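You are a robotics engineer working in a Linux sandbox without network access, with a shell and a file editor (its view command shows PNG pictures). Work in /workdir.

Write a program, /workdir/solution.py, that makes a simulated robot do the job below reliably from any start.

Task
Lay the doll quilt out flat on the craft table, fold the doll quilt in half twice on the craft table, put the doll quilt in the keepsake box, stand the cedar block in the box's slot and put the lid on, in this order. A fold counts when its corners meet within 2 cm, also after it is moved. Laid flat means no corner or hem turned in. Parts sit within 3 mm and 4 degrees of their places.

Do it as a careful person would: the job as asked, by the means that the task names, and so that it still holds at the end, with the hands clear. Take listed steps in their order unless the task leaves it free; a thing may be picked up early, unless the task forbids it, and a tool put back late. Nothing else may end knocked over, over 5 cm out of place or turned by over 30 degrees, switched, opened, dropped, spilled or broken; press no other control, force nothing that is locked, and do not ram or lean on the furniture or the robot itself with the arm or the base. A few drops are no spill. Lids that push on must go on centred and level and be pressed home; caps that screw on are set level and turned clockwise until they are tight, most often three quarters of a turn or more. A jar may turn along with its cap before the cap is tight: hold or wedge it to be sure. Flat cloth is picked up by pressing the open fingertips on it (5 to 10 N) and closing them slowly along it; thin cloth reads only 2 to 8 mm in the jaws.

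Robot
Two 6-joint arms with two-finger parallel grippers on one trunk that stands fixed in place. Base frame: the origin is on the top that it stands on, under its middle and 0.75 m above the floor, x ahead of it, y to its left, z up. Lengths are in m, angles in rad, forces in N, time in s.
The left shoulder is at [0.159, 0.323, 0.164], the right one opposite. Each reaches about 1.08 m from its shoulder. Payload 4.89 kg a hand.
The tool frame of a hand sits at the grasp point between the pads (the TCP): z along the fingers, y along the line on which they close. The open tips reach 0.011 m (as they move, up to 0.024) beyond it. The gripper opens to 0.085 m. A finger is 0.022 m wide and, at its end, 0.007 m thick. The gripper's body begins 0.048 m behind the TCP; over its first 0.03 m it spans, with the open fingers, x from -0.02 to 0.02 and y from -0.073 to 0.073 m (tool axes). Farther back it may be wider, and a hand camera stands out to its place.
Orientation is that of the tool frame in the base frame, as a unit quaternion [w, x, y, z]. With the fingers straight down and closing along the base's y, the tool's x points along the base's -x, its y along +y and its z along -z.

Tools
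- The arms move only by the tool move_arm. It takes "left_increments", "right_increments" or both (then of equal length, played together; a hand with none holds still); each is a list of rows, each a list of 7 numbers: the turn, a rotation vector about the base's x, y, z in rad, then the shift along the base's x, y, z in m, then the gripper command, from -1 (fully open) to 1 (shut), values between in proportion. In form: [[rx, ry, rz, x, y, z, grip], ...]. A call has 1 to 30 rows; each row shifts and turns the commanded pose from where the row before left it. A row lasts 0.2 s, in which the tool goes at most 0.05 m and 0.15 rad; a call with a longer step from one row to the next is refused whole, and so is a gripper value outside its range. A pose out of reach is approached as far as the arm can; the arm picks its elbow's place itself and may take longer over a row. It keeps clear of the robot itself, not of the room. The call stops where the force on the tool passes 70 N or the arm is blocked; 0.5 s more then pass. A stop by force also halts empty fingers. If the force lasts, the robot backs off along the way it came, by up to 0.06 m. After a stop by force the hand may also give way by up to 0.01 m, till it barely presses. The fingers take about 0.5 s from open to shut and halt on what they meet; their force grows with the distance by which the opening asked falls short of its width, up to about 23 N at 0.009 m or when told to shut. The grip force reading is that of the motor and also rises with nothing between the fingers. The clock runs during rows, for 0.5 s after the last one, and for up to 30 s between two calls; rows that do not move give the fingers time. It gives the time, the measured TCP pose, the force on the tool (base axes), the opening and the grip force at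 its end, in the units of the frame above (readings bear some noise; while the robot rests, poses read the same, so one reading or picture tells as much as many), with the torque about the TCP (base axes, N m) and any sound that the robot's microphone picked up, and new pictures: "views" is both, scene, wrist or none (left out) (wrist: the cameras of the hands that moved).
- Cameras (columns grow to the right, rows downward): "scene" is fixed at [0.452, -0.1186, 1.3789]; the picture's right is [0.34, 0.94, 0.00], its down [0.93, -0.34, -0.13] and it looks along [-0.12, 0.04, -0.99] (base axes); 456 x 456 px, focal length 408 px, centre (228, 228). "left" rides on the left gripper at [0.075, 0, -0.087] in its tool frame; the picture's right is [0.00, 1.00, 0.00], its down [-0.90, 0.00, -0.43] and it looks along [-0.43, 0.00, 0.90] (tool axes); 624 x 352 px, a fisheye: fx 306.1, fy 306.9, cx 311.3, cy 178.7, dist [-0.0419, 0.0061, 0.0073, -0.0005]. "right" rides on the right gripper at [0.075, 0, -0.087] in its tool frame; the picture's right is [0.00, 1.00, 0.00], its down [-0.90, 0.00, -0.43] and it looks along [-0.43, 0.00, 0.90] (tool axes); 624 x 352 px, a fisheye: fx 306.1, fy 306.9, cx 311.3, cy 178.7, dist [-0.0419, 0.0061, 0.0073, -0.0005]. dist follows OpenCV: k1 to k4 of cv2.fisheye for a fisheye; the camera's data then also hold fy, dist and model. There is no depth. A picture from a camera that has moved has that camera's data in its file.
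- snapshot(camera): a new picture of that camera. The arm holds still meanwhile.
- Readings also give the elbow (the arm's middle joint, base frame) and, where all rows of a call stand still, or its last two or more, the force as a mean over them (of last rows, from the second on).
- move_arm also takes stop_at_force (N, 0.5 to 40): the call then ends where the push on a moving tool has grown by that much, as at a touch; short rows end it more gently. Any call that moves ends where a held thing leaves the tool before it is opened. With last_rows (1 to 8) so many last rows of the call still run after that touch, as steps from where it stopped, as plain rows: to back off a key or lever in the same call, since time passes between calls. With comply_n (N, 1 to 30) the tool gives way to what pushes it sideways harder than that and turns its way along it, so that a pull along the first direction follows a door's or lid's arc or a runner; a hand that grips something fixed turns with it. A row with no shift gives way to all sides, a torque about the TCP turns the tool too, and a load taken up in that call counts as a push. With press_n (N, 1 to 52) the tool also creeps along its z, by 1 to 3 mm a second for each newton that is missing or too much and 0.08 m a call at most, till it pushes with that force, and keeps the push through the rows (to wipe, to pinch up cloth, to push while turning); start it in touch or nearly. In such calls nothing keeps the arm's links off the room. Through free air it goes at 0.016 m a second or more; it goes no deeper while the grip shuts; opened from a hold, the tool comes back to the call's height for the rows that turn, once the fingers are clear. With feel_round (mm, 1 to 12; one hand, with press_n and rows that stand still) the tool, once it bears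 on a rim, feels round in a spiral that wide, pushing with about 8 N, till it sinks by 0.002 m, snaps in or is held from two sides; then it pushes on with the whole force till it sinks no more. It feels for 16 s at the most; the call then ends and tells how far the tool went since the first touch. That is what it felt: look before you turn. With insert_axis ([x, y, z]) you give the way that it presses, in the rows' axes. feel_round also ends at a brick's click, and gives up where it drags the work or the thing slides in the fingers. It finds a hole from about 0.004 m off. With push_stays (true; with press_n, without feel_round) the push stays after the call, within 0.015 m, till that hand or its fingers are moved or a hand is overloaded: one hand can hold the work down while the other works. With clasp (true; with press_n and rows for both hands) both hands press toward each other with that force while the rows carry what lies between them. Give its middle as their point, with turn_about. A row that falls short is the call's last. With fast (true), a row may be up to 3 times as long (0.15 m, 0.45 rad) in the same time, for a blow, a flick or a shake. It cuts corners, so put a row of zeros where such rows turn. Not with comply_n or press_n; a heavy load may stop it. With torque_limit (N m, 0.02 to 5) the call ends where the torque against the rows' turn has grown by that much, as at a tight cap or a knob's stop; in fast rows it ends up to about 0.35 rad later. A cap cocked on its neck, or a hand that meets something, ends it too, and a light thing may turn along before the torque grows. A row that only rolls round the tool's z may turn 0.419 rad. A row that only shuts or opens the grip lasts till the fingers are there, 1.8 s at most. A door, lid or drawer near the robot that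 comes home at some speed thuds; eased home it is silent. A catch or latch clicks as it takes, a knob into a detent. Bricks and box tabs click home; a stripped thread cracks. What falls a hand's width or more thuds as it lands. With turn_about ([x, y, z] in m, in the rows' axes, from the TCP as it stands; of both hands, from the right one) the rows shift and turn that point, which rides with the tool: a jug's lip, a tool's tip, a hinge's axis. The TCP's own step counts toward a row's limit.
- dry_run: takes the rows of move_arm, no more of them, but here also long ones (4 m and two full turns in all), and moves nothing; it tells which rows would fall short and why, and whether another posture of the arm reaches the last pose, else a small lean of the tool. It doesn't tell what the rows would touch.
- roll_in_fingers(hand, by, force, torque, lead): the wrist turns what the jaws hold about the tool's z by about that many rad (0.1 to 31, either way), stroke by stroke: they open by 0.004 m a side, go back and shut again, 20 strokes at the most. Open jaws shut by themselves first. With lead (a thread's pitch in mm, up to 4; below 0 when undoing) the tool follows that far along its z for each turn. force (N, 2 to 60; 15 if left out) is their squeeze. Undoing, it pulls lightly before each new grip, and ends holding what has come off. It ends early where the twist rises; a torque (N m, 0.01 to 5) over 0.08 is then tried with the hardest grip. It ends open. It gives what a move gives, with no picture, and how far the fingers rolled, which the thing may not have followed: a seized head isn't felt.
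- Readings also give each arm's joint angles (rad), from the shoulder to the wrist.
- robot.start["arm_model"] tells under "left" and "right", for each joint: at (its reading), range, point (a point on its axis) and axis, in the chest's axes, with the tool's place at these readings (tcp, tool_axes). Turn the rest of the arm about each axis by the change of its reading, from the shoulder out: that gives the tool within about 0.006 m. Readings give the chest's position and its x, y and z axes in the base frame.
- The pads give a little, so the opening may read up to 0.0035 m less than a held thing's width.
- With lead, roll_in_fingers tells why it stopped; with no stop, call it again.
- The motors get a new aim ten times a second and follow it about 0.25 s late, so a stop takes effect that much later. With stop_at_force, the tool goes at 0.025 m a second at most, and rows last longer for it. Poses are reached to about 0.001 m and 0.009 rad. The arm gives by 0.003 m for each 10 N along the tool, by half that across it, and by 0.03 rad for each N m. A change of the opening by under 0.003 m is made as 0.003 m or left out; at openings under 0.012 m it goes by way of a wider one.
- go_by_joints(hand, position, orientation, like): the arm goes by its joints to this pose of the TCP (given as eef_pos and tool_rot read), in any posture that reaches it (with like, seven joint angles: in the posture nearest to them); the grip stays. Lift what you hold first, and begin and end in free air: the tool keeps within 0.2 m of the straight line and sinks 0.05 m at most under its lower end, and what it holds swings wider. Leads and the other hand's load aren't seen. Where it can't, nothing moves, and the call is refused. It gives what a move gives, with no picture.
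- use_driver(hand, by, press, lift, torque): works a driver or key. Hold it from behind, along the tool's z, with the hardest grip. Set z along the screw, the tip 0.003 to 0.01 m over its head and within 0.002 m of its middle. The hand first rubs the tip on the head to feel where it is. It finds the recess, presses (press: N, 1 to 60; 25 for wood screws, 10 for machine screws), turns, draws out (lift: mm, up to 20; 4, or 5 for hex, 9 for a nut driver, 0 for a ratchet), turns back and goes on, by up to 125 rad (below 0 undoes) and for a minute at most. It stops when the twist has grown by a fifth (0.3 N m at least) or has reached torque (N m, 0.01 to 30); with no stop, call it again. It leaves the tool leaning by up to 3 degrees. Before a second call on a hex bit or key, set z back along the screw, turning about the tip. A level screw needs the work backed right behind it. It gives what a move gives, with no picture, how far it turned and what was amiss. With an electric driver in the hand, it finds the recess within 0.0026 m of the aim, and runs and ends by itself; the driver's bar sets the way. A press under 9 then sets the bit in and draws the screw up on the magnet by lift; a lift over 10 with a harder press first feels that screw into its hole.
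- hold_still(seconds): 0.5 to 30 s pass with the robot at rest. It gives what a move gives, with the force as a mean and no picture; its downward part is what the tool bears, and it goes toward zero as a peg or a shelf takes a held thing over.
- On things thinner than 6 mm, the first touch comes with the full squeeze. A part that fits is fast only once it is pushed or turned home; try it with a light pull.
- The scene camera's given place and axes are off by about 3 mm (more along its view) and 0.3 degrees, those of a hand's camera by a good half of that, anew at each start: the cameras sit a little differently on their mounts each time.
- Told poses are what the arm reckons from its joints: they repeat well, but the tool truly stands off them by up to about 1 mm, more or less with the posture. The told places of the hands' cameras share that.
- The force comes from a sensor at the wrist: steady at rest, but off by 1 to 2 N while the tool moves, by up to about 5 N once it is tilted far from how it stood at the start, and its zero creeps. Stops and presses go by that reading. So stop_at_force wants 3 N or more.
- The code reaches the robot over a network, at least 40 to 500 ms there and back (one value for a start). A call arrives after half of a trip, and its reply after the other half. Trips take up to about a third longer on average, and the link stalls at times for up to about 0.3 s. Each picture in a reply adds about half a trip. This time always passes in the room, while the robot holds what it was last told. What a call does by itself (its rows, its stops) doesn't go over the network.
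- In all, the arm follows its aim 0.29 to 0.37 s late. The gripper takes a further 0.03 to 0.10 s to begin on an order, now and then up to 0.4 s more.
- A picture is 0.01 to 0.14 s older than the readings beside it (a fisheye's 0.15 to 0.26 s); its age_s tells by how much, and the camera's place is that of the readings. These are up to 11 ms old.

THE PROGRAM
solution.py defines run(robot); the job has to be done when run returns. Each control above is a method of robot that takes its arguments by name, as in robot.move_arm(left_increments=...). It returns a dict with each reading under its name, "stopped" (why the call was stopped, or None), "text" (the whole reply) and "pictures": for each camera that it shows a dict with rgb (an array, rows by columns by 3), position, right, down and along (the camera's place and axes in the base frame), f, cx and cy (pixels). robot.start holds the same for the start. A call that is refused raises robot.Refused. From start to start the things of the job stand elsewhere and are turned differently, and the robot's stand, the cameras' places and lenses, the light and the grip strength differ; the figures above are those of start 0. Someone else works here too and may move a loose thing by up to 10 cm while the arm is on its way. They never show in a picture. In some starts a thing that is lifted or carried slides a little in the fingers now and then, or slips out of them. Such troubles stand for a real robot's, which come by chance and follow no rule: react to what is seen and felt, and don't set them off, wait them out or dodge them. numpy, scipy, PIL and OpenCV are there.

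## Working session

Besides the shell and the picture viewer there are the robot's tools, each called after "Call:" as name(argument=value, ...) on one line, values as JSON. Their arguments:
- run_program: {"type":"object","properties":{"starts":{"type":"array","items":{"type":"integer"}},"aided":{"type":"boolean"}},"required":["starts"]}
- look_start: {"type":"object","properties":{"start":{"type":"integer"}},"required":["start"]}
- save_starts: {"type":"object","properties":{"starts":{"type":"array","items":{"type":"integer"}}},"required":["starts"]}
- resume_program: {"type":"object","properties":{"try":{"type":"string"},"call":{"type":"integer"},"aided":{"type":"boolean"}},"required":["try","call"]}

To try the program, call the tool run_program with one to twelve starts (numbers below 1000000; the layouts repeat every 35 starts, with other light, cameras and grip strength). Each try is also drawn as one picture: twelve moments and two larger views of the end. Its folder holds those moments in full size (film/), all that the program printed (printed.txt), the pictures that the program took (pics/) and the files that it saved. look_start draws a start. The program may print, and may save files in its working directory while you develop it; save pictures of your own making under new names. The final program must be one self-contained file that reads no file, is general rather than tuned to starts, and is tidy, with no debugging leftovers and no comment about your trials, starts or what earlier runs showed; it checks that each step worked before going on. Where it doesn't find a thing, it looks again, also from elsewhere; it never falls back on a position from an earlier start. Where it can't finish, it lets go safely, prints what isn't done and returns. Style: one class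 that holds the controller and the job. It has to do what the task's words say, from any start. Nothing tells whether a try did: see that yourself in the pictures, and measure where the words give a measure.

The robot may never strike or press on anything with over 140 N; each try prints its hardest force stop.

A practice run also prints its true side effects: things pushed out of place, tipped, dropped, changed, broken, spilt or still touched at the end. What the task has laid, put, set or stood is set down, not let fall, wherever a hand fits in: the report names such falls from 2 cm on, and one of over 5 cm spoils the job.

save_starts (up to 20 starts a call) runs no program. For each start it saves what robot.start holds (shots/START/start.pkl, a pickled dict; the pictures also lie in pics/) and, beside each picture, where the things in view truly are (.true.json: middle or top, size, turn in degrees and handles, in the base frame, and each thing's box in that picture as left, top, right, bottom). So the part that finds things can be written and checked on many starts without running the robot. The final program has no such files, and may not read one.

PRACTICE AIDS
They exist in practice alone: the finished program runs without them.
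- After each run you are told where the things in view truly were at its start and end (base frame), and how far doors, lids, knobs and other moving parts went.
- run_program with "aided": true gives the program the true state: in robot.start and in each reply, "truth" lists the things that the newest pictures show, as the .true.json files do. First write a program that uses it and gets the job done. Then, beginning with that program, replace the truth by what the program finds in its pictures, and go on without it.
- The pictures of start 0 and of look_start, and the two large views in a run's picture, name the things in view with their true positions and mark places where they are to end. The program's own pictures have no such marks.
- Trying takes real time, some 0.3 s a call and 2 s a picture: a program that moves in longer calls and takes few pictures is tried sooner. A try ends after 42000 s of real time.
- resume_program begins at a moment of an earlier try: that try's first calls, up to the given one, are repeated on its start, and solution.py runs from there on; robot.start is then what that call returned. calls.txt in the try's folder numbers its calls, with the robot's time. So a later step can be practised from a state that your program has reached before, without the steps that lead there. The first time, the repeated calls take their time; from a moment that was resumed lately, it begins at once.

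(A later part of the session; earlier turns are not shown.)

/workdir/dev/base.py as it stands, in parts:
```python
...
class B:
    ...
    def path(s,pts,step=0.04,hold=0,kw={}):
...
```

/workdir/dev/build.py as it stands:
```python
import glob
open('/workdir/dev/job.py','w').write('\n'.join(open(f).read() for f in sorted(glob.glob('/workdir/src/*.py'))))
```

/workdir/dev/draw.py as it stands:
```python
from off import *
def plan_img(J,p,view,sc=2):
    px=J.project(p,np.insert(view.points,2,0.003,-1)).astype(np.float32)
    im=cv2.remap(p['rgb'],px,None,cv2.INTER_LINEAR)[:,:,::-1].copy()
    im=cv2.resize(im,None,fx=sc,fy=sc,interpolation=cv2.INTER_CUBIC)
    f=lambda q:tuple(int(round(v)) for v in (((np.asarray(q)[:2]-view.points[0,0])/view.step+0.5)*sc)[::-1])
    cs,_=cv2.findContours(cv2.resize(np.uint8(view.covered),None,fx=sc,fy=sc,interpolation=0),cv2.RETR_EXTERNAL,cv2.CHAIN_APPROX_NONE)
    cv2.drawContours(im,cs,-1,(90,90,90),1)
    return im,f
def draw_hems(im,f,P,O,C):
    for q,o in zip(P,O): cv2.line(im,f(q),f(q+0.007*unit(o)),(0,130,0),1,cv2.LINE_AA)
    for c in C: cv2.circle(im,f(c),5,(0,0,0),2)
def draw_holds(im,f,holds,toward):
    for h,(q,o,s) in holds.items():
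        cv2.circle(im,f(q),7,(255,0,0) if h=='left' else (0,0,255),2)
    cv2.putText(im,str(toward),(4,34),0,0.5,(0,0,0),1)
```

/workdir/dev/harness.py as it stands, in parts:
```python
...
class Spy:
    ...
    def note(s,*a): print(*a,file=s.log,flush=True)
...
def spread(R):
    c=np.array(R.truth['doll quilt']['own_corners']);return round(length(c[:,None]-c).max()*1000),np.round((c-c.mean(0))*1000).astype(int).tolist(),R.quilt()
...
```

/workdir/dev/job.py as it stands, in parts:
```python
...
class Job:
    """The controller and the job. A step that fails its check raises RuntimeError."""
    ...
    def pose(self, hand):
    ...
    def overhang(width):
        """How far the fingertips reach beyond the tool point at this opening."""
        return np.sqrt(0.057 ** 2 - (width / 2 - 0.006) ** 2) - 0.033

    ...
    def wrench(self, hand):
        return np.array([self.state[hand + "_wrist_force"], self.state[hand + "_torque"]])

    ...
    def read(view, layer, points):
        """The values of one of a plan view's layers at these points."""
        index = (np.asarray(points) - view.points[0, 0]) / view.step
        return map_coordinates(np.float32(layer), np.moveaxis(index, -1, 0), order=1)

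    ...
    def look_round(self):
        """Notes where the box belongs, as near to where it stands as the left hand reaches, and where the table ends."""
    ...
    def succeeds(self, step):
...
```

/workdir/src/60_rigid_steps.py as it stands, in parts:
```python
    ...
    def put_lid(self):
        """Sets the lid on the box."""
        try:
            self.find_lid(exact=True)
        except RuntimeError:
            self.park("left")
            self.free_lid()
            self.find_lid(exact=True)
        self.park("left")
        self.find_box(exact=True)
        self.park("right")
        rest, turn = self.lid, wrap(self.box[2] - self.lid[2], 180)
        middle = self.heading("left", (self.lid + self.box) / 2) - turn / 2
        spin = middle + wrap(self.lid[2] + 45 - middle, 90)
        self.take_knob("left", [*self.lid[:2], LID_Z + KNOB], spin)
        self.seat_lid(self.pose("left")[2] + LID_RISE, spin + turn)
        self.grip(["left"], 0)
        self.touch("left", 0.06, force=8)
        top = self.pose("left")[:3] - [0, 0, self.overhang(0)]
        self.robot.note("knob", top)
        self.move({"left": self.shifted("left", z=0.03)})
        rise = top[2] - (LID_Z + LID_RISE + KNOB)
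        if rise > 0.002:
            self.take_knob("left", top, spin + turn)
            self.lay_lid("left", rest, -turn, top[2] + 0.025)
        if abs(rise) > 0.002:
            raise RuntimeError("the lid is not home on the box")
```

Call:
run_program(starts=[40,45,63,56,60,75], aided=true)

```text
start 40: the program ran to its end; ended at 413 s after 164 calls; force stops 0; side effects: none; picture: runs/097_start40/film.png
truly, at the start (base frame, m): doll quilt middle [0.434, 0.038, 0.021], its own corners [[0.457, 0.002, 0.001], [0.529, 0.072, 0.007], [0.4, 0.123, 0.001], [0.378, -0.073, 0.001]], 27% lying open; craft table top [0.34, 0.05, 0.0], turned 90.0 degrees; keepsake box top [0.531, -0.305, 0.006], turned -18.0 degrees; keepsake box middle [0.537, -0.287, 0.032], turned -18.0 degrees; cedar block middle [0.697, 0.412, 0.022], turned 157.0 degrees; keepsake box lid middle [0.422, 0.441, 0.022], turned -119.0 degrees; cedar block board middle [0.677, 0.325, 0.004], turned 96.0 degrees
truly, at the end (base frame, m): doll quilt middle [0.434, 0.038, 0.021], its own corners [[0.457, 0.002, 0.001], [0.529, 0.072, 0.007], [0.4, 0.123, 0.001], [0.378, -0.073, 0.001]], 27% lying open; craft table top [0.34, 0.05, 0.0], turned 90.0 degrees; keepsake box top [0.538, -0.301, 0.006], turned -17.0 degrees; keepsake box middle [0.543, -0.282, 0.032], turned -17.0 degrees; cedar block middle [0.697, 0.412, 0.022], turned 157.0 degrees; keepsake box lid middle [0.543, -0.283, 0.079], turned 162.0 degrees; cedar block board middle [0.677, 0.325, 0.004], turned 96.0 degrees
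[True, True, True]

start 45: the program ran to its end; ended at 312 s after 154 calls; force stops 0; side effects: none; picture: runs/097_start45/film.png
truly, at the start (base frame, m): doll quilt middle [0.353, 0.1, 0.023], its own corners [[0.377, 0.072, 0.001], [0.442, 0.182, 0.033], [0.361, 0.223, 0.001], [0.324, 0.015, 0.003]], 26% lying open; craft table top [0.29, 0.1, 0.0], turned 90.0 degrees; keepsake box top [0.469, -0.134, 0.006], turned 168.0 degrees; keepsake box middle [0.465, -0.153, 0.032], turned 168.0 degrees; cedar block middle [0.619, 0.359, 0.028], turned -51.0 degrees; keepsake box lid middle [0.372, 0.475, 0.022], turned -163.0 degrees
truly, at the end (base frame, m): doll quilt middle [0.353, 0.1, 0.023], its own corners [[0.377, 0.072, 0.001], [0.442, 0.182, 0.033], [0.361, 0.223, 0.001], [0.324, 0.015, 0.003]], 26% lying open; craft table top [0.29, 0.1, 0.0], turned 90.0 degrees; keepsake box middle [0.471, -0.145, 0.032], turned 168.0 degrees; cedar block middle [0.619, 0.359, 0.028], turned -51.0 degrees; keepsake box lid middle [0.471, -0.145, 0.079], turned 168.0 degrees; cedar block board middle [0.625, 0.421, 0.004], turned 95.0 degrees
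Failed: stopped in row 7 (left hand): the held thing left the tool; the commanded pose is now the measured one
[False, True, True]

start 63: the program ran to its end; ended at 350 s after 157 calls; force stops 0; side effects: none; picture: runs/097_start63/film.png
truly, at the start (base frame, m): doll quilt middle [0.355, 0.07, 0.024], its own corners [[0.38, 0.041, 0.001], [0.452, 0.135, 0.012], [0.328, 0.18, 0.001], [0.336, -0.036, 0.002]], 21% lying open; craft table top [0.29, 0.1, 0.0], turned 90.0 degrees; keepsake box top [0.483, -0.188, 0.006], turned 92.0 degrees; keepsake box middle [0.464, -0.189, 0.032], turned 92.0 degrees; cedar block middle [0.547, 0.337, 0.009], turned -62.0 degrees; keepsake box lid middle [0.352, 0.474, 0.022], turned 102.0 degrees
truly, at the end (base frame, m): doll quilt middle [0.355, 0.07, 0.024], its own corners [[0.38, 0.041, 0.001], [0.452, 0.135, 0.012], [0.328, 0.18, 0.001], [0.336, -0.036, 0.002]], 21% lying open; craft table top [0.29, 0.1, 0.0], turned 90.0 degrees; keepsake box top [0.482, -0.187, 0.006], turned 90.0 degrees; keepsake box middle [0.463, -0.187, 0.032], turned 90.0 degrees; cedar block middle [0.547, 0.337, 0.009], turned -62.0 degrees; keepsake box lid middle [0.4, 0.445, 0.023], turned 130.0 degrees; cedar block board middle [0.617, 0.39, 0.004], turned 82.0 degrees
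Failed: stopped in row 8 (left hand): the held thing left the tool; the commanded pose is now the measured one
[True, True, False]

start 56: the program ran to its end; ended at 305 s after 148 calls; force stops 0; side effects: none; picture: runs/097_start56/film.png
truly, at the start (base frame, m): doll quilt middle [0.422, 0.058, 0.022], its own corners [[0.437, 0.019, 0.001], [0.509, 0.132, 0.001], [0.433, 0.197, 0.014], [0.334, -0.059, 0.002]], 27% lying open; craft table top [0.34, 0.05, 0.0], turned 90.0 degrees; keepsake box top [0.476, -0.249, 0.006], turned -84.0 degrees; keepsake box middle [0.495, -0.247, 0.032], turned -84.0 degrees; cedar block middle [0.697, 0.37, 0.03], turned 172.0 degrees; keepsake box lid middle [0.471, 0.289, 0.022], turned 6.0 degrees
truly, at the end (base frame, m): doll quilt middle [0.417, 0.054, 0.021], its own corners [[0.437, 0.019, 0.001], [0.51, 0.134, 0.001], [0.366, 0.045, 0.05], [0.328, -0.059, 0.003]], 25% lying open; craft table top [0.34, 0.05, 0.0], turned 90.0 degrees; keepsake box top [0.483, -0.242, 0.006], turned -83.0 degrees; keepsake box middle [0.502, -0.24, 0.032], turned -83.0 degrees; cedar block middle [0.697, 0.37, 0.03], turned 172.0 degrees; keepsake box lid middle [0.502, -0.24, 0.079], turned -83.0 degrees; cedar block board middle [0.669, 0.372, 0.004], turned 93.0 degrees
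Failed: stopped in row 5 (left hand): the held thing left the tool; the commanded pose is now the measured one
[True, False, True]

start 60: the program ran to its end; ended at 356 s after 164 calls; force stops 0; side effects: none; picture: runs/097_start60/film.png
truly, at the start (base frame, m): doll quilt middle [0.417, 0.044, 0.02], its own corners [[0.438, 0.013, 0.001], [0.511, 0.097, 0.007], [0.396, 0.168, 0.001], [0.307, -0.068, 0.002]], 28% lying open; craft table top [0.34, 0.05, 0.0], turned 90.0 degrees; keepsake box top [0.467, -0.24, 0.006], turned -86.0 degrees; keepsake box middle [0.486, -0.239, 0.032], turned -86.0 degrees; cedar block middle [0.605, 0.406, 0.009], turned 96.0 degrees; keepsake box lid middle [0.407, 0.426, 0.022], turned -162.0 degrees
truly, at the end (base frame, m): doll quilt middle [0.417, 0.044, 0.02], its own corners [[0.438, 0.013, 0.001], [0.511, 0.097, 0.007], [0.396, 0.168, 0.001], [0.307, -0.068, 0.002]], 28% lying open; craft table top [0.34, 0.05, 0.0], turned 90.0 degrees; keepsake box top [0.471, -0.226, 0.006], turned -86.0 degrees; keepsake box middle [0.49, -0.225, 0.032], turned -86.0 degrees; cedar block middle [0.605, 0.406, 0.009], turned 96.0 degrees; keepsake box lid middle [0.49, -0.225, 0.079], turned -86.0 degrees; cedar block board middle [0.679, 0.351, 0.004], turned 98.0 degrees
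[True, True, True]

start 75: the program ran to its end; ended at 363 s after 164 calls; force stops 0; side effects: none; picture: runs/097_start75/film.png
truly, at the start (base frame, m): doll quilt middle [0.434, 0.038, 0.021], its own corners [[0.457, 0.002, 0.001], [0.529, 0.072, 0.007], [0.4, 0.123, 0.001], [0.378, -0.073, 0.001]], 27% lying open; craft table top [0.34, 0.05, 0.0], turned 90.0 degrees; keepsake box top [0.531, -0.305, 0.006], turned -18.0 degrees; keepsake box middle [0.537, -0.287, 0.032], turned -18.0 degrees; cedar block middle [0.697, 0.412, 0.022], turned 157.0 degrees; keepsake box lid middle [0.422, 0.441, 0.022], turned -120.0 degrees; cedar block board middle [0.677, 0.325, 0.004], turned 96.0 degrees
truly, at the end (base frame, m): doll quilt middle [0.434, 0.038, 0.021], its own corners [[0.457, 0.002, 0.001], [0.529, 0.072, 0.007], [0.4, 0.123, 0.001], [0.378, -0.073, 0.001]], 27% lying open; craft table top [0.34, 0.05, 0.0], turned 90.0 degrees; keepsake box top [0.537, -0.301, 0.006], turned -17.0 degrees; keepsake box middle [0.542, -0.283, 0.032], turned -17.0 degrees; cedar block middle [0.697, 0.412, 0.022], turned 157.0 degrees; keepsake box lid middle [0.543, -0.283, 0.079], turned 163.0 degrees; cedar block board middle [0.677, 0.325, 0.004], turned 96.0 degrees
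[True, True, True]
```

```bash
cd /workdir; grep -h "^knob" runs/097_start*/log.txt | tr '\n' ' '; echo; head -22 runs/097_start40/log.txt | cut -c1-170; grep -h -A1 "^seat" runs/097_start*/log.txt | grep lid-box | cut -c1-170
```

```text
knob [ 0.543 -0.282  0.102] knob [ 0.543 -0.282  0.102] knob [ 0.543 -0.282  0.102] knob [ 0.47  -0.146  0.101] knob [ 0.471 -0.145  0.101] knob [ 0.499 -0.244  0.102] knob [ 0.499 -0.239  0.102] knob [ 0.482 -0.234  0.102] knob [ 0.486 -0.229  0.101] knob [ 0.488 -0.226  0.101] knob [ 0.468 -0.185  0.103] knob [ 0.468 -0.183  0.102] knob [ 0.543 -0.284  0.102] knob [ 0.542 -0.284  0.102] knob [ 0.543 -0.283  0.102] 
seat 0.0969 -62.63629483615811
     [ -3.4  -0.4 120.7] f [ 0.2 -0.3 -2.8] w 0.0288 lid-box [-4. -1. 70.] yaw 0.0 tilt 2 boxerr [0.3 0.2 0.4]
     [ -3.3  -0.7 105.1] f [-0.4  0.1 -0.4] w 0.0288 lid-box [-4. -1. 54.] yaw 0.0 tilt 2 boxerr [0.3 0.2 0.4]
     [  7.3   4.5 105.5] f [-0.6 -2.9 -2.1] w 0.0288 lid-box [ 1.  1. 54.] yaw 0.0 tilt 2 boxerr [-5.7 -2.8  0.4]
     [ 5.5  4.3 98.2] f [1.5 0.  3.2] w 0.0288 lid-box [ 0.  0. 47.] yaw 0.0 tilt 0 boxerr [-5.7 -3.8  0.4]
     [ 5.   3.7 98.1] f [ 0.   0.  -2.4] w 0.0288 lid-box [-1.  0. 47.] yaw 0.0 tilt 0 boxerr [-5.7 -3.8  0.4]
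     [ 5.1  3.7 98.1] f [ 0.  -0.1  0. ] w 0.05 lid-box [-1.  0. 47.] yaw 0.0 tilt 0 boxerr [-5.7 -3.8  0.4]
     [  5.3   4.6 168. ] f [ 0.1 -0.2 -0.4] w 0.05 lid-box [-1.  0. 47.] yaw 0.0 tilt 0 boxerr [-5.7 -3.8  0.4]
knob [ 0.543 -0.282  0.102]
RESULT True lid-box [-1.  0. 47.] yaw 0.0 tilt 0 boxerr [-5.7 -3.8  0.4]
seat 0.097 -62.76003239873572
     [ -5.2  -0.6 121. ] f [ 0.1 -0.1 -2.7] w 0.0288 lid-box [-5.  0. 70.] yaw 0.0 tilt 2 boxerr [0.4 0.7 0.2]
     [ -4.7  -0.1 104.9] f [ 0.4  0.2 -2. ] w 0.0288 lid-box [-5.  0. 54.] yaw 0.0 tilt 2 boxerr [0.4 0.7 0.2]
     [  5.8   4.4 105.3] f [-1.2 -1.8 -2.8] w 0.0288 lid-box [ 1.  1. 54.] yaw 0.0 tilt 2 boxerr [-3.6 -3.3  0.2]
     [ 4.   4.2 98.2] f [-0.6  0.3  3.2] w 0.0288 lid-box [ 0.  0. 47.] yaw 0.0 tilt 0 boxerr [-3.6 -4.3  0.2]
     [ 3.9  4.3 98.2] f [ 0.  -0.2 -1.7] w 0.0288 lid-box [ 0.  0. 47.] yaw 0.0 tilt 0 boxerr [-3.6 -4.3  0.2]
     [ 3.9  4.3 98.2] f [0. 0. 0.] w 0.05 lid-box [ 0.  0. 47.] yaw 0.0 tilt 0 boxerr [-3.6 -4.3  0.2]
     [  3.8   4.2 168. ] f [-0.2 -0.4 -0.4] w 0.05 lid-box [ 0.  0. 47.] yaw 0.0 tilt 0 boxerr [-3.6 -4.3  0.2]
knob [ 0.543 -0.282  0.102]
RESULT True lid-box [ 0.  0. 47.] yaw 0.0 tilt 0 boxerr [-3.6 -4.3  0.2]
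seat 0.09659999999999999 -62.51277344723624
     [ -5.   -1.5 120.5] f [ 0.  -0.4 -3. ] w 0.0288 lid-box [-6. -2. 70.] yaw 1.0 tilt 2 boxerr [ 0.1 -0.2  0.5]
     [ -3.4  -0.4 120.7] f [ 0.2 -0.3 -2.8] w 0.0288 lid-box [-4. -1. 70.] yaw 0.0 tilt 2 boxerr [0.3 0.2 0.4]
     [ -5.2  -0.6 121. ] f [ 0.1 -0.1 -2.7] w 0.0288 lid-box [-5.  0. 70.] yaw 0.0 tilt 2 boxerr [0.4 0.7 0.2]
     [ -5.   -1.5 120.5] f [ 0.  -0.4 -3. ] w 0.0288 lid-box [-6. -2. 70.] yaw 1.0 tilt 2 boxerr [ 0.1 -0.2  0.5]
     [ -2.5  -0.6 120.9] f [ 0.6  0.3 -2.3] w 0.0288 lid-box [-4.  1. 70.] yaw 0.0 tilt 2 boxerr [-1.3  2.5 -0.3]
     [ -3.   -2.5 121.6] f [ 0.5  0.2 -2.6] w 0.0288 lid-box [-5. -1. 63.] yaw 0.0 tilt 2 boxerr [-1.5  2.1 -0.2]
     [ -2.   -3.8 120.9] f [-0.1  0.2 -2.5] w 0.0288 lid-box [-3. -4. 62.] yaw 1.0 tilt 2 boxerr [-0.3 -0.3  0.7]
     [ -2.5  -1.9 120.5] f [-0.2  0.  -2.2] w 0.0288 lid-box [-1. -4. 61.] yaw 1.0 tilt 2 boxerr [-0.6 -0.2  0.8]
     [  3.5  -1.  121. ] f [-0.2  0.2 -3.2] w 0.0288 lid-box [ 4. -1. 70.] yaw 0.0 tilt 2 boxerr [0.1 0.1 0.4]
     [ -3.   -2.6 121. ] f [-0.3 -0.5 -2.8] w 0.0288 lid-box [-2. -3. 70.] yaw 0.0 tilt 2 boxerr [ 1.  -0.   0.2]
     [ -1.2  -1.4 120.8] f [-0.4  0.4 -3.1] w 0.0288 lid-box [-1. -2. 70.] yaw 0.0 tilt 2 boxerr [ 0.2 -0.4  0. ]
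     [ -2.9  -3.1 120.6] f [-0.1 -0.2 -3. ] w 0.0287 lid-box [-4. -3. 69.] yaw -1.0 tilt 2 boxerr [-0.3  0.5 -0.2]
     [ -2.6  -2.  120.8] f [-0.3  0.  -2.8] w 0.0287 lid-box [-5. -3. 65.] yaw -1.0 tilt 2 boxerr [-0.8 -0.  -0.1]
     [ -3.   -0.6 120.5] f [-0.3  0.2 -2.9] w 0.0287 lid-box [-4. -1. 70.] yaw 1.0 tilt 2 boxerr [-0.2 -0.6  0.3]
     [ -4.7  -0.6 121.1] f [-1.   0.  -3.4] w 0.0287 lid-box [-5. -1. 70.] yaw 0.0 tilt 2 boxerr [ 0.3 -0.2 -0.2]
     [ -5.6  -1.8 120.7] f [-0.8 -0.2 -2.8] w 0.0287 lid-box [-6. -2. 70.] yaw 0.0 tilt 2 boxerr [ 0.   0.  -0.1]
```

```bash
cd /workdir && python - <<'EOF'
s=open('src/60_rigid_steps.py').read()
s=s.replace('''top = self.pose("left")[:3] - [0, 0, self.overhang(0)]
        self.robot.note("knob", top)''','''top = self.pose("left")[:3] - [0, 0, self.overhang(0) + 0.001]
        self.robot.note("knob", top * 1000, self.wrench("left")[0])''')
open('src/60_rigid_steps.py','w').write(s)
EOF
python dev/build.py; cat > dev/first.py <<'EOF'
import sys;sys.path.insert(0,'/workdir/dev')
from harness import *
@guarded
def run(robot):
    R=Spy(robot);J=Job(R);J.look_round()
    if J.succeeds(J.pack_quilt): print('OK',spread(R)[0])
    else: J.succeeds(J.let_go)
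EOF
cp dev/first.py solution.py
```

```text
(no output)
```

Call:
run_program(starts=[46,47,48,49,50,51,52,53,54,55,76,110], aided=true)

```text
start 46: the program ran to its end; ended at 1053 s after 447 calls; force stops 0; side effects: none; picture: runs/098_start46/film.png
truly, at the start (base frame, m): doll quilt middle [0.461, 0.02, 0.023], its own corners [[0.481, 0.0, 0.001], [0.55, 0.115, 0.004], [0.436, 0.124, 0.001], [0.381, -0.094, 0.002]], 25% lying open; craft table top [0.34, 0.05, 0.0], turned 90.0 degrees; keepsake box top [0.554, -0.329, 0.006], turned 118.0 degrees; keepsake box middle [0.537, -0.337, 0.032], turned 118.0 degrees; cedar block middle [0.694, 0.373, 0.027], turned -124.0 degrees; keepsake box lid middle [0.401, 0.415, 0.022], turned -115.0 degrees; cedar block board middle [0.663, 0.314, 0.004], turned 79.0 degrees
truly, at the end (base frame, m): doll quilt middle [0.52, -0.28, 0.01], its own corners [[0.44, -0.18, 0.02], [0.444, -0.188, 0.007], [0.438, -0.187, 0.009], [0.436, -0.19, 0.009]], 26% lying open; craft table top [0.34, 0.05, 0.0], turned 90.0 degrees; keepsake box top [0.521, -0.286, 0.006], turned 176.0 degrees; keepsake box middle [0.52, -0.305, 0.032], turned 176.0 degrees; cedar block middle [0.694, 0.373, 0.027], turned -124.0 degrees; keepsake box lid middle [0.327, 0.546, 0.022], turned -89.0 degrees; cedar block board middle [0.663, 0.314, 0.004], turned 79.0 degrees
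Spreading the quilt again: the cloth did not stay in the fingers
Failed: the quilt's corners do not meet

start 47: the program ran to its end; ended at 601 s after 222 calls; force stops 0; side effects: none; picture: runs/098_start47/film.png
truly, at the start (base frame, m): doll quilt middle [0.435, 0.06, 0.021], its own corners [[0.458, 0.026, 0.001], [0.53, 0.152, 0.024], [0.404, 0.134, 0.001], [0.362, -0.059, 0.005]], 28% lying open; craft table top [0.34, 0.05, 0.0], turned 90.0 degrees; keepsake box top [0.481, -0.278, 0.006], turned -8.0 degrees; keepsake box middle [0.484, -0.259, 0.032], turned -8.0 degrees; cedar block middle [0.712, 0.378, 0.022], turned -70.0 degrees; keepsake box lid middle [0.441, 0.442, 0.022], turned 97.0 degrees; cedar block board middle [0.673, 0.324, 0.004], turned 101.0 degrees
truly, at the end (base frame, m): doll quilt middle [0.359, 0.015, 0.01], its own corners [[0.38, 0.05, 0.036], [0.27, 0.102, 0.003], [0.263, 0.099, 0.002], [0.269, 0.095, 0.005]], 25% lying open; craft table top [0.34, 0.05, 0.0], turned 90.0 degrees; keepsake box top [0.52, -0.333, 0.006], turned -1.0 degrees; keepsake box middle [0.52, -0.314, 0.032], turned -1.0 degrees; cedar block middle [0.712, 0.378, 0.022], turned -70.0 degrees; keepsake box lid middle [0.441, 0.442, 0.022], turned 97.0 degrees; cedar block board middle [0.673, 0.324, 0.004], turned 101.0 degrees
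Failed: the quilt's corners do not meet

start 48: the program ran to its end; ended at 788 s after 280 calls; force stops 1, the hardest at 80 N; side effects: none; picture: runs/098_start48/film.png
truly, at the start (base frame, m): doll quilt middle [0.363, 0.107, 0.02], its own corners [[0.38, 0.079, 0.001], [0.453, 0.16, 0.001], [0.383, 0.196, 0.001], [0.276, -0.023, 0.002]], 27% lying open; craft table top [0.29, 0.1, 0.0], turned 90.0 degrees; keepsake box top [0.466, -0.269, 0.006], turned -75.0 degrees; keepsake box middle [0.485, -0.264, 0.032], turned -75.0 degrees; cedar block middle [0.657, 0.418, 0.027], turned 13.0 degrees; keepsake box lid middle [0.357, 0.497, 0.022], turned -114.0 degrees
truly, at the end (base frame, m): doll quilt middle [0.523, -0.321, 0.01], its own corners [[0.441, -0.228, 0.009], [0.442, -0.227, 0.007], [0.447, -0.221, 0.007], [0.442, -0.228, 0.016]], 27% lying open; craft table top [0.29, 0.1, 0.0], turned 90.0 degrees; keepsake box top [0.519, -0.331, 0.006], turned -1.0 degrees; keepsake box middle [0.52, -0.312, 0.032], turned -1.0 degrees; cedar block middle [0.657, 0.418, 0.027], turned 13.0 degrees; keepsake box lid middle [0.357, 0.497, 0.022], turned -114.0 degrees; cedar block board middle [0.609, 0.405, 0.004], turned 80.0 degrees
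OK 12

start 49: the program ran to its end; ended at 535 s after 225 calls; force stops 0; side effects: none; picture: runs/098_start49/film.png
truly, at the start (base frame, m): doll quilt middle [0.41, 0.129, 0.024], its own corners [[0.433, 0.095, 0.001], [0.501, 0.218, 0.008], [0.331, 0.155, 0.037], [0.399, 0.037, 0.006]], 23% lying open; craft table top [0.29, 0.1, 0.0], turned 90.0 degrees; keepsake box top [0.468, -0.247, 0.006], turned -109.0 degrees; keepsake box middle [0.486, -0.253, 0.032], turned -109.0 degrees; cedar block middle [0.635, 0.409, 0.03], turned 121.0 degrees; keepsake box lid middle [0.374, 0.469, 0.022], turned 97.0 degrees
truly, at the end (base frame, m): doll quilt middle [0.518, -0.294, 0.01], its own corners [[0.428, -0.204, 0.009], [0.424, -0.209, 0.01], [0.426, -0.205, 0.012], [0.432, -0.207, 0.007]], 26% lying open; craft table top [0.29, 0.1, 0.0], turned 90.0 degrees; keepsake box top [0.52, -0.298, 0.006], turned -178.0 degrees; keepsake box middle [0.521, -0.317, 0.032], turned -178.0 degrees; cedar block middle [0.635, 0.409, 0.03], turned 121.0 degrees; keepsake box lid middle [0.374, 0.469, 0.022], turned 97.0 degrees; cedar block board middle [0.619, 0.436, 0.004], turned 84.0 degrees
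OK 9

start 50: the program ran to its end; ended at 1127 s after 432 calls; force stops 0; side effects: none; picture: runs/098_start50/film.png
truly, at the start (base frame, m): doll quilt middle [0.486, 0.09, 0.02], its own corners [[0.495, 0.059, 0.001], [0.589, 0.127, 0.004], [0.492, 0.187, 0.001], [0.41, -0.005, 0.001]], 28% lying open; craft table top [0.29, 0.1, 0.0], turned 90.0 degrees; keepsake box top [0.511, -0.152, 0.006], turned -173.0 degrees; keepsake box middle [0.513, -0.171, 0.032], turned -173.0 degrees; cedar block middle [0.638, 0.375, 0.03], turned -25.0 degrees; keepsake box lid middle [0.362, 0.477, 0.022], turned 92.0 degrees; cedar block board middle [0.61, 0.369, 0.004], turned 84.0 degrees
truly, at the end (base frame, m): doll quilt middle [0.516, -0.289, 0.01], its own corners [[0.428, -0.197, 0.014], [0.426, -0.202, 0.012], [0.426, -0.197, 0.008], [0.436, -0.2, 0.007]], 27% lying open; craft table top [0.29, 0.1, 0.0], turned 90.0 degrees; keepsake box top [0.52, -0.296, 0.006], turned -179.0 degrees; keepsake box middle [0.52, -0.315, 0.032], turned -179.0 degrees; cedar block middle [0.638, 0.375, 0.03], turned -25.0 degrees; keepsake box lid middle [0.362, 0.477, 0.022], turned 92.0 degrees; cedar block board middle [0.61, 0.369, 0.004], turned 84.0 degrees
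OK 11

start 51: the program ran to its end; ended at 371 s after 136 calls; force stops 0; side effects: none; picture: runs/098_start51/film.png
truly, at the start (base frame, m): doll quilt middle [0.436, 0.098, 0.021], its own corners [[0.458, 0.078, 0.001], [0.523, 0.206, 0.018], [0.443, 0.186, 0.001], [0.346, -0.017, 0.001]], 27% lying open; craft table top [0.29, 0.1, 0.0], turned 90.0 degrees; keepsake box top [0.505, -0.235, 0.006], turned 10.0 degrees; keepsake box middle [0.501, -0.217, 0.032], turned 10.0 degrees; cedar block middle [0.633, 0.353, 0.03], turned 120.0 degrees; keepsake box lid middle [0.372, 0.477, 0.022], turned 105.0 degrees
truly, at the end (base frame, m): doll quilt middle [0.441, 0.024, 0.002], its own corners [[0.252, 0.113, 0.001], [0.253, 0.107, 0.001], [0.628, 0.111, 0.001], [0.622, 0.116, 0.001]], 51% lying open; craft table top [0.29, 0.1, 0.0], turned 90.0 degrees; keepsake box top [0.521, -0.331, 0.006], turned 1.0 degrees; keepsake box middle [0.52, -0.312, 0.032], turned 1.0 degrees; cedar block middle [0.633, 0.353, 0.03], turned 120.0 degrees; keepsake box lid middle [0.372, 0.477, 0.022], turned 105.0 degrees; cedar block board middle [0.608, 0.365, 0.004], turned 84.0 degrees
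Failed: the quilt's corners do not meet

start 52: the program ran to its end; ended at 1131 s after 475 calls; force stops 0; side effects: none; picture: runs/098_start52/film.png
truly, at the start (base frame, m): doll quilt middle [0.532, 0.055, 0.024], its own corners [[0.547, 0.022, 0.001], [0.646, 0.106, 0.013], [0.524, 0.131, 0.001], [0.455, -0.023, 0.003]], 23% lying open; craft table top [0.34, 0.05, 0.0], turned 90.0 degrees; keepsake box top [0.546, -0.224, 0.006], turned 79.0 degrees; keepsake box middle [0.528, -0.22, 0.032], turned 79.0 degrees; cedar block middle [0.676, 0.376, 0.03], turned -19.0 degrees; keepsake box lid middle [0.377, 0.409, 0.022], turned 126.0 degrees; cedar block board middle [0.662, 0.349, 0.004], turned 64.0 degrees
truly, at the end (base frame, m): doll quilt middle [0.531, -0.333, 0.01], its own corners [[0.436, -0.25, 0.007], [0.445, -0.247, 0.007], [0.456, -0.242, 0.007], [0.443, -0.244, 0.007]], 26% lying open; craft table top [0.34, 0.05, 0.0], turned 90.0 degrees; keepsake box top [0.521, -0.342, 0.006], turned 5.0 degrees; keepsake box middle [0.519, -0.323, 0.032], turned 5.0 degrees; cedar block middle [0.676, 0.376, 0.03], turned -19.0 degrees; keepsake box lid middle [0.326, 0.551, 0.022], turned 90.0 degrees; cedar block board middle [0.662, 0.349, 0.004], turned 64.0 degrees
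OK 22

start 53: the program ran to its end; ended at 546 s after 226 calls; force stops 0; side effects: none; picture: runs/098_start53/film.png
truly, at the start (base frame, m): doll quilt middle [0.381, 0.133, 0.024], its own corners [[0.406, 0.109, 0.001], [0.476, 0.231, 0.021], [0.389, 0.249, 0.001], [0.331, 0.07, 0.001]], 29% lying open; craft table top [0.29, 0.1, 0.0], turned 90.0 degrees; keepsake box top [0.441, -0.258, 0.006], turned -13.0 degrees; keepsake box middle [0.445, -0.24, 0.032], turned -13.0 degrees; cedar block middle [0.656, 0.367, 0.022], turned 111.0 degrees; keepsake box lid middle [0.376, 0.466, 0.022], turned -83.0 degrees; cedar block board middle [0.615, 0.457, 0.004], turned 62.0 degrees
truly, at the end (base frame, m): doll quilt middle [0.551, -0.327, 0.01], its own corners [[0.476, -0.232, 0.008], [0.478, -0.235, 0.007], [0.474, -0.23, 0.014], [0.464, -0.237, 0.011]], 26% lying open; craft table top [0.29, 0.1, 0.0], turned 90.0 degrees; keepsake box top [0.519, -0.331, 0.006], turned -1.0 degrees; keepsake box middle [0.52, -0.312, 0.032], turned -1.0 degrees; cedar block middle [0.656, 0.367, 0.022], turned 111.0 degrees; keepsake box lid middle [0.376, 0.466, 0.022], turned -83.0 degrees; cedar block board middle [0.615, 0.457, 0.004], turned 62.0 degrees
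OK 15

start 54: the program ran to its end; ended at 717 s after 303 calls; force stops 0; side effects: none; picture: runs/098_start54/film.png
truly, at the start (base frame, m): doll quilt middle [0.447, 0.012, 0.02], its own corners [[0.46, -0.017, 0.001], [0.529, 0.107, 0.016], [0.442, 0.121, 0.001], [0.358, -0.118, 0.002]], 27% lying open; craft table top [0.34, 0.05, 0.0], turned 90.0 degrees; keepsake box top [0.512, -0.262, 0.006], turned 19.0 degrees; keepsake box middle [0.506, -0.244, 0.032], turned 19.0 degrees; cedar block middle [0.734, 0.35, 0.009], turned -127.0 degrees; keepsake box lid middle [0.435, 0.432, 0.022], turned -98.0 degrees; cedar block board middle [0.671, 0.325, 0.004], turned 105.0 degrees
truly, at the end (base frame, m): doll quilt middle [0.522, -0.328, 0.01], its own corners [[0.434, -0.239, 0.008], [0.438, -0.242, 0.007], [0.444, -0.232, 0.014], [0.432, -0.238, 0.014]], 26% lying open; craft table top [0.34, 0.05, 0.0], turned 90.0 degrees; keepsake box top [0.52, -0.335, 0.006], turned 1.0 degrees; keepsake box middle [0.52, -0.316, 0.032], turned 1.0 degrees; cedar block middle [0.734, 0.35, 0.009], turned -127.0 degrees; keepsake box lid middle [0.435, 0.432, 0.022], turned -98.0 degrees; cedar block board middle [0.671, 0.325, 0.004], turned 105.0 degrees
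Spreading the quilt again: the cloth did not stay in the fingers
OK 14

start 55: the program ran to its end; ended at 606 s after 277 calls; force stops 0; side effects: none; picture: runs/098_start55/film.png
truly, at the start (base frame, m): doll quilt middle [0.347, 0.113, 0.019], its own corners [[0.367, 0.079, 0.001], [0.445, 0.156, 0.001], [0.338, 0.2, 0.001], [0.242, 0.004, 0.004]], 32% lying open; craft table top [0.29, 0.1, 0.0], turned 90.0 degrees; keepsake box top [0.473, -0.226, 0.006], turned -21.0 degrees; keepsake box middle [0.48, -0.208, 0.032], turned -21.0 degrees; cedar block middle [0.629, 0.367, 0.028], turned 113.0 degrees; keepsake box lid middle [0.353, 0.488, 0.022], turned -139.0 degrees; cedar block board middle [0.629, 0.427, 0.004], turned 93.0 degrees
truly, at the end (base frame, m): doll quilt middle [0.516, -0.327, 0.01], its own corners [[0.429, -0.233, 0.01], [0.425, -0.238, 0.009], [0.431, -0.235, 0.008], [0.436, -0.237, 0.007]], 26% lying open; craft table top [0.29, 0.1, 0.0], turned 90.0 degrees; keepsake box top [0.519, -0.333, 0.006], turned -1.0 degrees; keepsake box middle [0.52, -0.314, 0.032], turned -1.0 degrees; cedar block middle [0.629, 0.367, 0.028], turned 113.0 degrees; keepsake box lid middle [0.353, 0.488, 0.022], turned -139.0 degrees; cedar block board middle [0.629, 0.427, 0.004], turned 93.0 degrees
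OK 11

start 76: the program ran to its end; ended at 328 s after 126 calls; force stops 0; side effects: none; picture: runs/098_start76/film.png
truly, at the start (base frame, m): doll quilt middle [0.513, 0.026, 0.021], its own corners [[0.524, -0.013, 0.001], [0.612, 0.051, 0.006], [0.565, 0.143, 0.001], [0.413, -0.085, 0.013]], 30% lying open; craft table top [0.34, 0.05, 0.0], turned 90.0 degrees; keepsake box top [0.505, -0.27, 0.006], turned -7.0 degrees; keepsake box middle [0.507, -0.251, 0.032], turned -7.0 degrees; cedar block middle [0.693, 0.288, 0.027], turned 126.0 degrees; keepsake box lid middle [0.428, 0.441, 0.022], turned 105.0 degrees; cedar block board middle [0.668, 0.349, 0.004], turned 94.0 degrees
truly, at the end (base frame, m): doll quilt middle [0.438, 0.02, 0.002], its own corners [[0.638, 0.089, 0.001], [0.264, 0.113, 0.003], [0.244, 0.108, 0.001], [0.62, 0.107, 0.003]], 51% lying open; craft table top [0.34, 0.05, 0.0], turned 90.0 degrees; keepsake box top [0.519, -0.328, 0.006], turned -1.0 degrees; keepsake box middle [0.52, -0.309, 0.032], turned -1.0 degrees; cedar block middle [0.693, 0.288, 0.027], turned 126.0 degrees; keepsake box lid middle [0.33, 0.55, 0.022], turned 89.0 degrees; cedar block board middle [0.668, 0.349, 0.004], turned 94.0 degrees
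Failed: the quilt's corners do not meet

start 110: the program ran to its end; ended at 1523 s after 579 calls; force stops 0; side effects: none; picture: runs/098_start110/film.png
truly, at the start (base frame, m): doll quilt middle [0.434, 0.038, 0.021], its own corners [[0.457, 0.002, 0.001], [0.529, 0.072, 0.007], [0.4, 0.123, 0.001], [0.378, -0.073, 0.001]], 27% lying open; craft table top [0.34, 0.05, 0.0], turned 90.0 degrees; keepsake box top [0.531, -0.305, 0.006], turned -18.0 degrees; keepsake box middle [0.537, -0.287, 0.032], turned -18.0 degrees; cedar block middle [0.697, 0.412, 0.022], turned 157.0 degrees; keepsake box lid middle [0.422, 0.441, 0.022], turned -120.0 degrees; cedar block board middle [0.677, 0.325, 0.004], turned 96.0 degrees
truly, at the end (base frame, m): doll quilt middle [0.442, 0.084, 0.001], its own corners [[0.254, -0.102, 0.003], [0.624, -0.101, 0.001], [0.618, 0.269, 0.001], [0.296, 0.226, 0.001]], 99% lying open; craft table top [0.34, 0.05, 0.0], turned 90.0 degrees; keepsake box top [0.519, -0.33, 0.006], turned -1.0 degrees; keepsake box middle [0.52, -0.311, 0.032], turned -1.0 degrees; cedar block middle [0.697, 0.412, 0.022], turned 157.0 degrees; keepsake box lid middle [0.329, 0.549, 0.022], turned -90.0 degrees; cedar block board middle [0.643, 0.319, 0.004], turned 98.0 degrees
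Spreading the quilt again: the cloth did not stay in the fingers
Failed: the quilt could not be laid flat
```

```bash
cd /workdir; for r in runs/098_start*; do echo "$r rounds $(grep -c ^laid $r/log.txt) $(grep -m1 across $r/log.txt)"; grep "^FOLD" $r/log.txt | sed -e 's/fit .*corners/ /' | cut -c6-170; done; grep -h "stopped" runs/098_start*/log.txt | cut -c1-140
```

```text
runs/098_start110 rounds 16 
runs/098_start46 rounds 9   across 90.24721409870035
half 38 886.3 true 19 excess [ 8. -0.] bare 8 whole 0.92   [[633, 110, 1], [257, 111, 1], [252, 115, 2], [618, 109, 12]]
quarter 51 973.6 true 16 excess [5. 4.] bare 6 whole 0.92   [[0, 0, 1], [-6, 4, 3], [-7, -3, 3], [-5, 7, 15]]
boxed 63 1040.7 true 16 excess [10. 13.] bare 9 whole 0.88   [[0, 0, 7], [-6, 1, 9], [-8, -2, 9], [-4, 8, 20]]
runs/098_start47 rounds 3   across 90.19469197284829
half 22 480.7 true 13 excess [14.  1.] bare 12 whole 0.92   [[618, 113, 1], [253, 109, 2], [260, 113, 3], [629, 107, 3]]
quarter 35 585.0 true 131 excess [-0.  4.] bare 18 whole 0.00   [[0, 0, 2], [7, 3, 3], [6, -4, 5], [117, -49, 36]]
runs/098_start48 rounds 4   across 89.63194350325702
half 24 597.3 true 9 excess [6. 2.] bare 5 whole 0.93   [[625, 114, 1], [253, 111, 1], [630, 107, 1], [254, 113, 2]]
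quarter 37 704.8 true 12 excess [2. 3.] bare 10 whole 0.91   [[0, 0, 1], [1, 1, 2], [3, -4, 4], [4, -1, 12]]
boxed 49 787.3 true 12 excess [7. 6.] bare 8 whole 0.90   [[0, 0, 7], [5, 6, 7], [-1, -1, 9], [0, -1, 16]]
runs/098_start49 rounds 3   across 89.09234513107303
half 19 370.1 true 9 excess [11.  1.] bare 8 whole 0.92   [[253, 113, 1], [624, 114, 1], [631, 110, 1], [256, 105, 1]]
quarter 32 461.1 true 9 excess [ 5. -0.] bare 7 whole 0.91   [[0, 0, 1], [-4, 8, 3], [-4, 3, 5], [-2, 7, 6]]
boxed 44 534.6 true 9 excess [8. 2.] bare 7 whole 0.91   [[0, 0, 7], [-4, 3, 9], [-8, -2, 10], [-6, 2, 12]]
runs/098_start50 rounds 9   across 89.61101669510329
half 39 954.1 true 11 excess [15.  3.] bare 9 whole 0.92   [[631, 111, 1], [259, 108, 1], [250, 115, 2], [620, 111, 4]]
quarter 52 1052.3 true 11 excess [5. 5.] bare 8 whole 0.92   [[0, 0, 1], [-9, 7, 2], [-6, 0, 6], [-3, 9, 7]]
boxed 64 1125.9 true 11 excess [5. 2.] bare 6 whole 0.92   [[0, 0, 7], [-10, 3, 8], [-10, -2, 12], [-8, 3, 14]]
runs/098_start51 rounds 2   across 90.064524378733
half 17 356.0 true 8 excess [23.  6.] bare 10 whole 0.90   [[252, 113, 1], [253, 107, 1], [628, 111, 1], [622, 116, 1]]
runs/098_start52 rounds 10   across 89.9903663993398
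half 42 972.9 true 9 excess [ 6. -1.] bare 7 whole 0.92   [[254, 108, 1], [254, 113, 2], [625, 113, 3], [628, 105, 4]]
quarter 55 1060.4 true 16 excess [5. 1.] bare 11 whole 0.90   [[0, 0, 1], [0, 8, 2], [-2, 4, 3], [-11, -4, 3]]
boxed 67 1130.7 true 22 excess [9. 2.] bare 8 whole 0.89   [[0, 0, 7], [9, 3, 7], [20, 8, 7], [7, 6, 7]]
runs/098_start53 rounds 3   across 89.35135902667595
half 19 383.6 true 44 excess [13.  3.] bare 7 whole 0.94   [[257, 107, 1], [286, 74, 1], [624, 114, 4], [627, 110, 5]]
quarter 32 473.6 true 50 excess [1. 2.] bare 13 whole 0.93   [[0, 0, 1], [34, -36, 1], [-1, -5, 11], [7, 1, 13]]
boxed 44 545.5 true 15 excess [4. 3.] bare 13 whole 0.90   [[0, 0, 7], [-2, 3, 8], [-14, -2, 11], [-4, 5, 14]]
runs/098_start54 rounds 5   across 90.51208527271254
half 26 552.2 true 7 excess [17.  5.] bare 11 whole 0.93   [[252, 108, 1], [621, 108, 1], [621, 112, 1], [249, 114, 2]]
quarter 39 644.2 true 15 excess [7. 6.] bare 13 whole 0.91   [[0, 0, 1], [-3, 5, 2], [7, 7, 8], [-6, 0, 9]]
boxed 51 717.0 true 14 excess [6. 8.] bare 11 whole 0.91   [[0, 0, 7], [-4, 3, 8], [6, 10, 14], [-6, 4, 14]]
runs/098_start55 rounds 4   across 90.50476700992661
half 23 455.2 true 11 excess [12.  1.] bare 10 whole 0.94   [[253, 95, 1], [247, 104, 3], [623, 113, 6], [625, 112, 6]]
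quarter 36 541.2 true 11 excess [6. 1.] bare 8 whole 0.93   [[0, 0, 1], [-7, 7, 2], [-11, 2, 3], [-5, 6, 4]]
boxed 48 605.9 true 11 excess [8. 1.] bare 6 whole 0.91   [[0, 0, 7], [-5, 2, 8], [-11, -1, 9], [-7, 4, 10]]
runs/098_start76 rounds 1   across 91.24569571055947
half 15 313.5 true 26 excess [17.  1.] bare 18 whole 0.92   [[638, 89, 1], [244, 108, 1], [264, 113, 3], [620, 107, 3]]
   stopped 16 close stopped in row 3 (left hand): the force on the tool passed its limit at 80 N (the readings are from after the stop); the
```

```bash
cd /workdir && for r in runs/098_start*; do echo -n "${r#*start}: "; grep -E "^laid|^smoothed" $r/log.txt | awk '{gsub(/[(),]/,""); printf "%s%s:%s/%s ", substr($1,1,1),$2,$4,$7}'; echo; done; cat dev/surveys.py; python dev/surveys.py 098 8 0.6 110
```

```text
110: l8:0.47/2 l11:0.72/2 l14:0.65/1 l15:0.88/1 l18:0.87/0 l22:0.55/1 l25:0.97/2 l27:0.9/3 l30:0.97/1 l35:0.98/3 s37:0.99/3 l40:0.97/1 l41:0.98/3 s42:1.0/3 l45:0.98/1 l50:0.96/3 s53:0.98/3 l56:0.98/1 l58:0.96/3 s61:0.99/2 
46: l9:0.3/1 l11:0.33/3 l14:0.56/2 l15:0.89/2 s16:0.99/3 l20:0.98/2 s21:1.0/3 l24:0.98/3 s25:1.0/3 l28:0.98/3 s29:0.99/3 l30:0.98/3 l33:0.98/2 s34:0.99/4 
47: l8:0.77/1 l12:0.9/3 s14:0.93/3 l17:0.99/3 s18:0.98/4 
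48: l10:0.52/3 l14:0.62/1 l17:0.97/2 s18:0.99/3 l19:0.92/2 s20:1.0/4 
49: l8:0.41/3 l11:0.62/4 l14:0.97/3 s15:1.0/4 
50: l10:0.93/3 l13:1.0/3 s14:1.0/3 l17:0.97/2 l18:0.93/2 s19:0.99/3 l22:0.99/1 l25:0.99/3 s26:1.0/3 l29:0.99/1 l30:0.97/3 s31:1.0/3 l34:1.0/3 s35:1.0/4 
51: l9:0.4/2 l12:0.98/4 s13:1.0/4 
52: l8:0.37/2 l11:0.64/1 l14:0.7/1 l15:0.9/3 s16:0.95/3 l20:1.0/3 l23:0.99/2 l26:0.98/3 s28:0.99/2 l29:0.9/2 s30:0.9/2 l33:0.99/3 l37:1.0/2 s38:1.0/4 
53: l8:0.31/3 l11:0.85/1 l14:0.97/3 s15:1.0/4 
54: l7:0.33/2 l11:0.67/1 l15:0.86/3 s17:0.87/3 l18:0.86/3 l21:1.0/2 s22:0.98/4 
55: l8:0.44/1 l14:0.58/2 l17:0.87/1 l18:0.98/3 s19:0.98/4 
76: l10:0.97/4 s11:0.97/4 
import sys;sys.path.insert(0,'/workdir/dev')
from draw import *
import re
# surveys.py RUN cols scale [starts]
runs=sorted(glob.glob(f'/workdir/runs/{sys.argv[1]}_*'),key=lambda d:int(re.search(r'start(\d+)',d).group(1)))
if len(sys.argv)>4: runs=[r for r in runs if r.split('start')[1] in sys.argv[4].split(',')]
cols=int(sys.argv[2]);ims=[];lab=[]
for run in runs:
    J,P=load(os.path.basename(run));k=0
    for n,p in P.items():
        if 'survey' not in p['tag']: continue
        v=J.see_quilt(p,WORK,(0.29,0.25),0.002);im,f=plan_img(J,p,v,float(sys.argv[3]));draw_hems(im,f,v.hem,v.outward,v.corners)
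        if os.path.exists(f'{run}/k{n:02d}.pkl'): draw_holds(im,f,*pickle.load(open(f'{run}/k{n:02d}.pkl','rb')))
        q=p['truth'].get('doll quilt')
        if q:
            for c in q['own_corners']: cv2.drawMarker(im,f(c),(255,0,255),cv2.MARKER_CROSS,8)
        ims.append(im);lab.append(f"{run.split('start')[1]}:{n} {q and q['lies_open']} {'FLAT' if J.flat_corners(v) is not None else ''}");k+=1
    while len(runs)>1 and len(ims)%cols and os.environ.get('PAD'): ims.append(0*ims[0]);lab.append('')
cv2.imwrite('/workdir/viz/a.png',mont(ims,cols,1,lab))
```

View /workdir/viz/a.png

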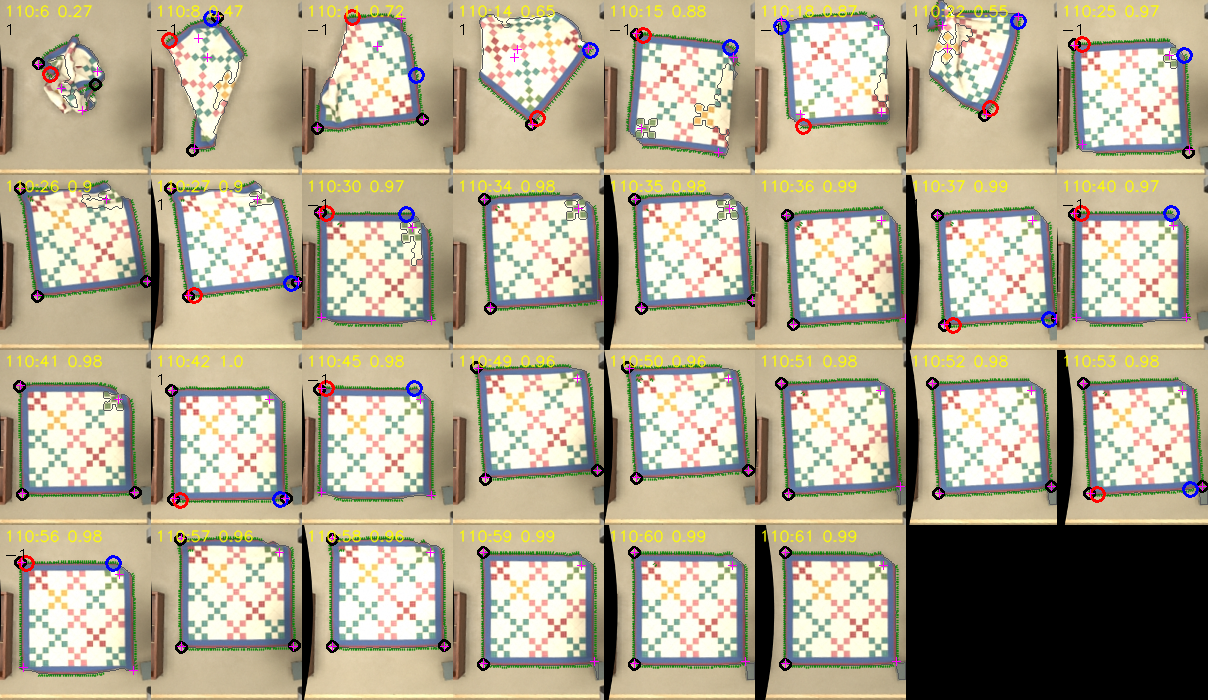

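```bash
cd /workdir && python dev/surveys.py 098 9 0.65 46,50,52
```

```text
(no output)
```

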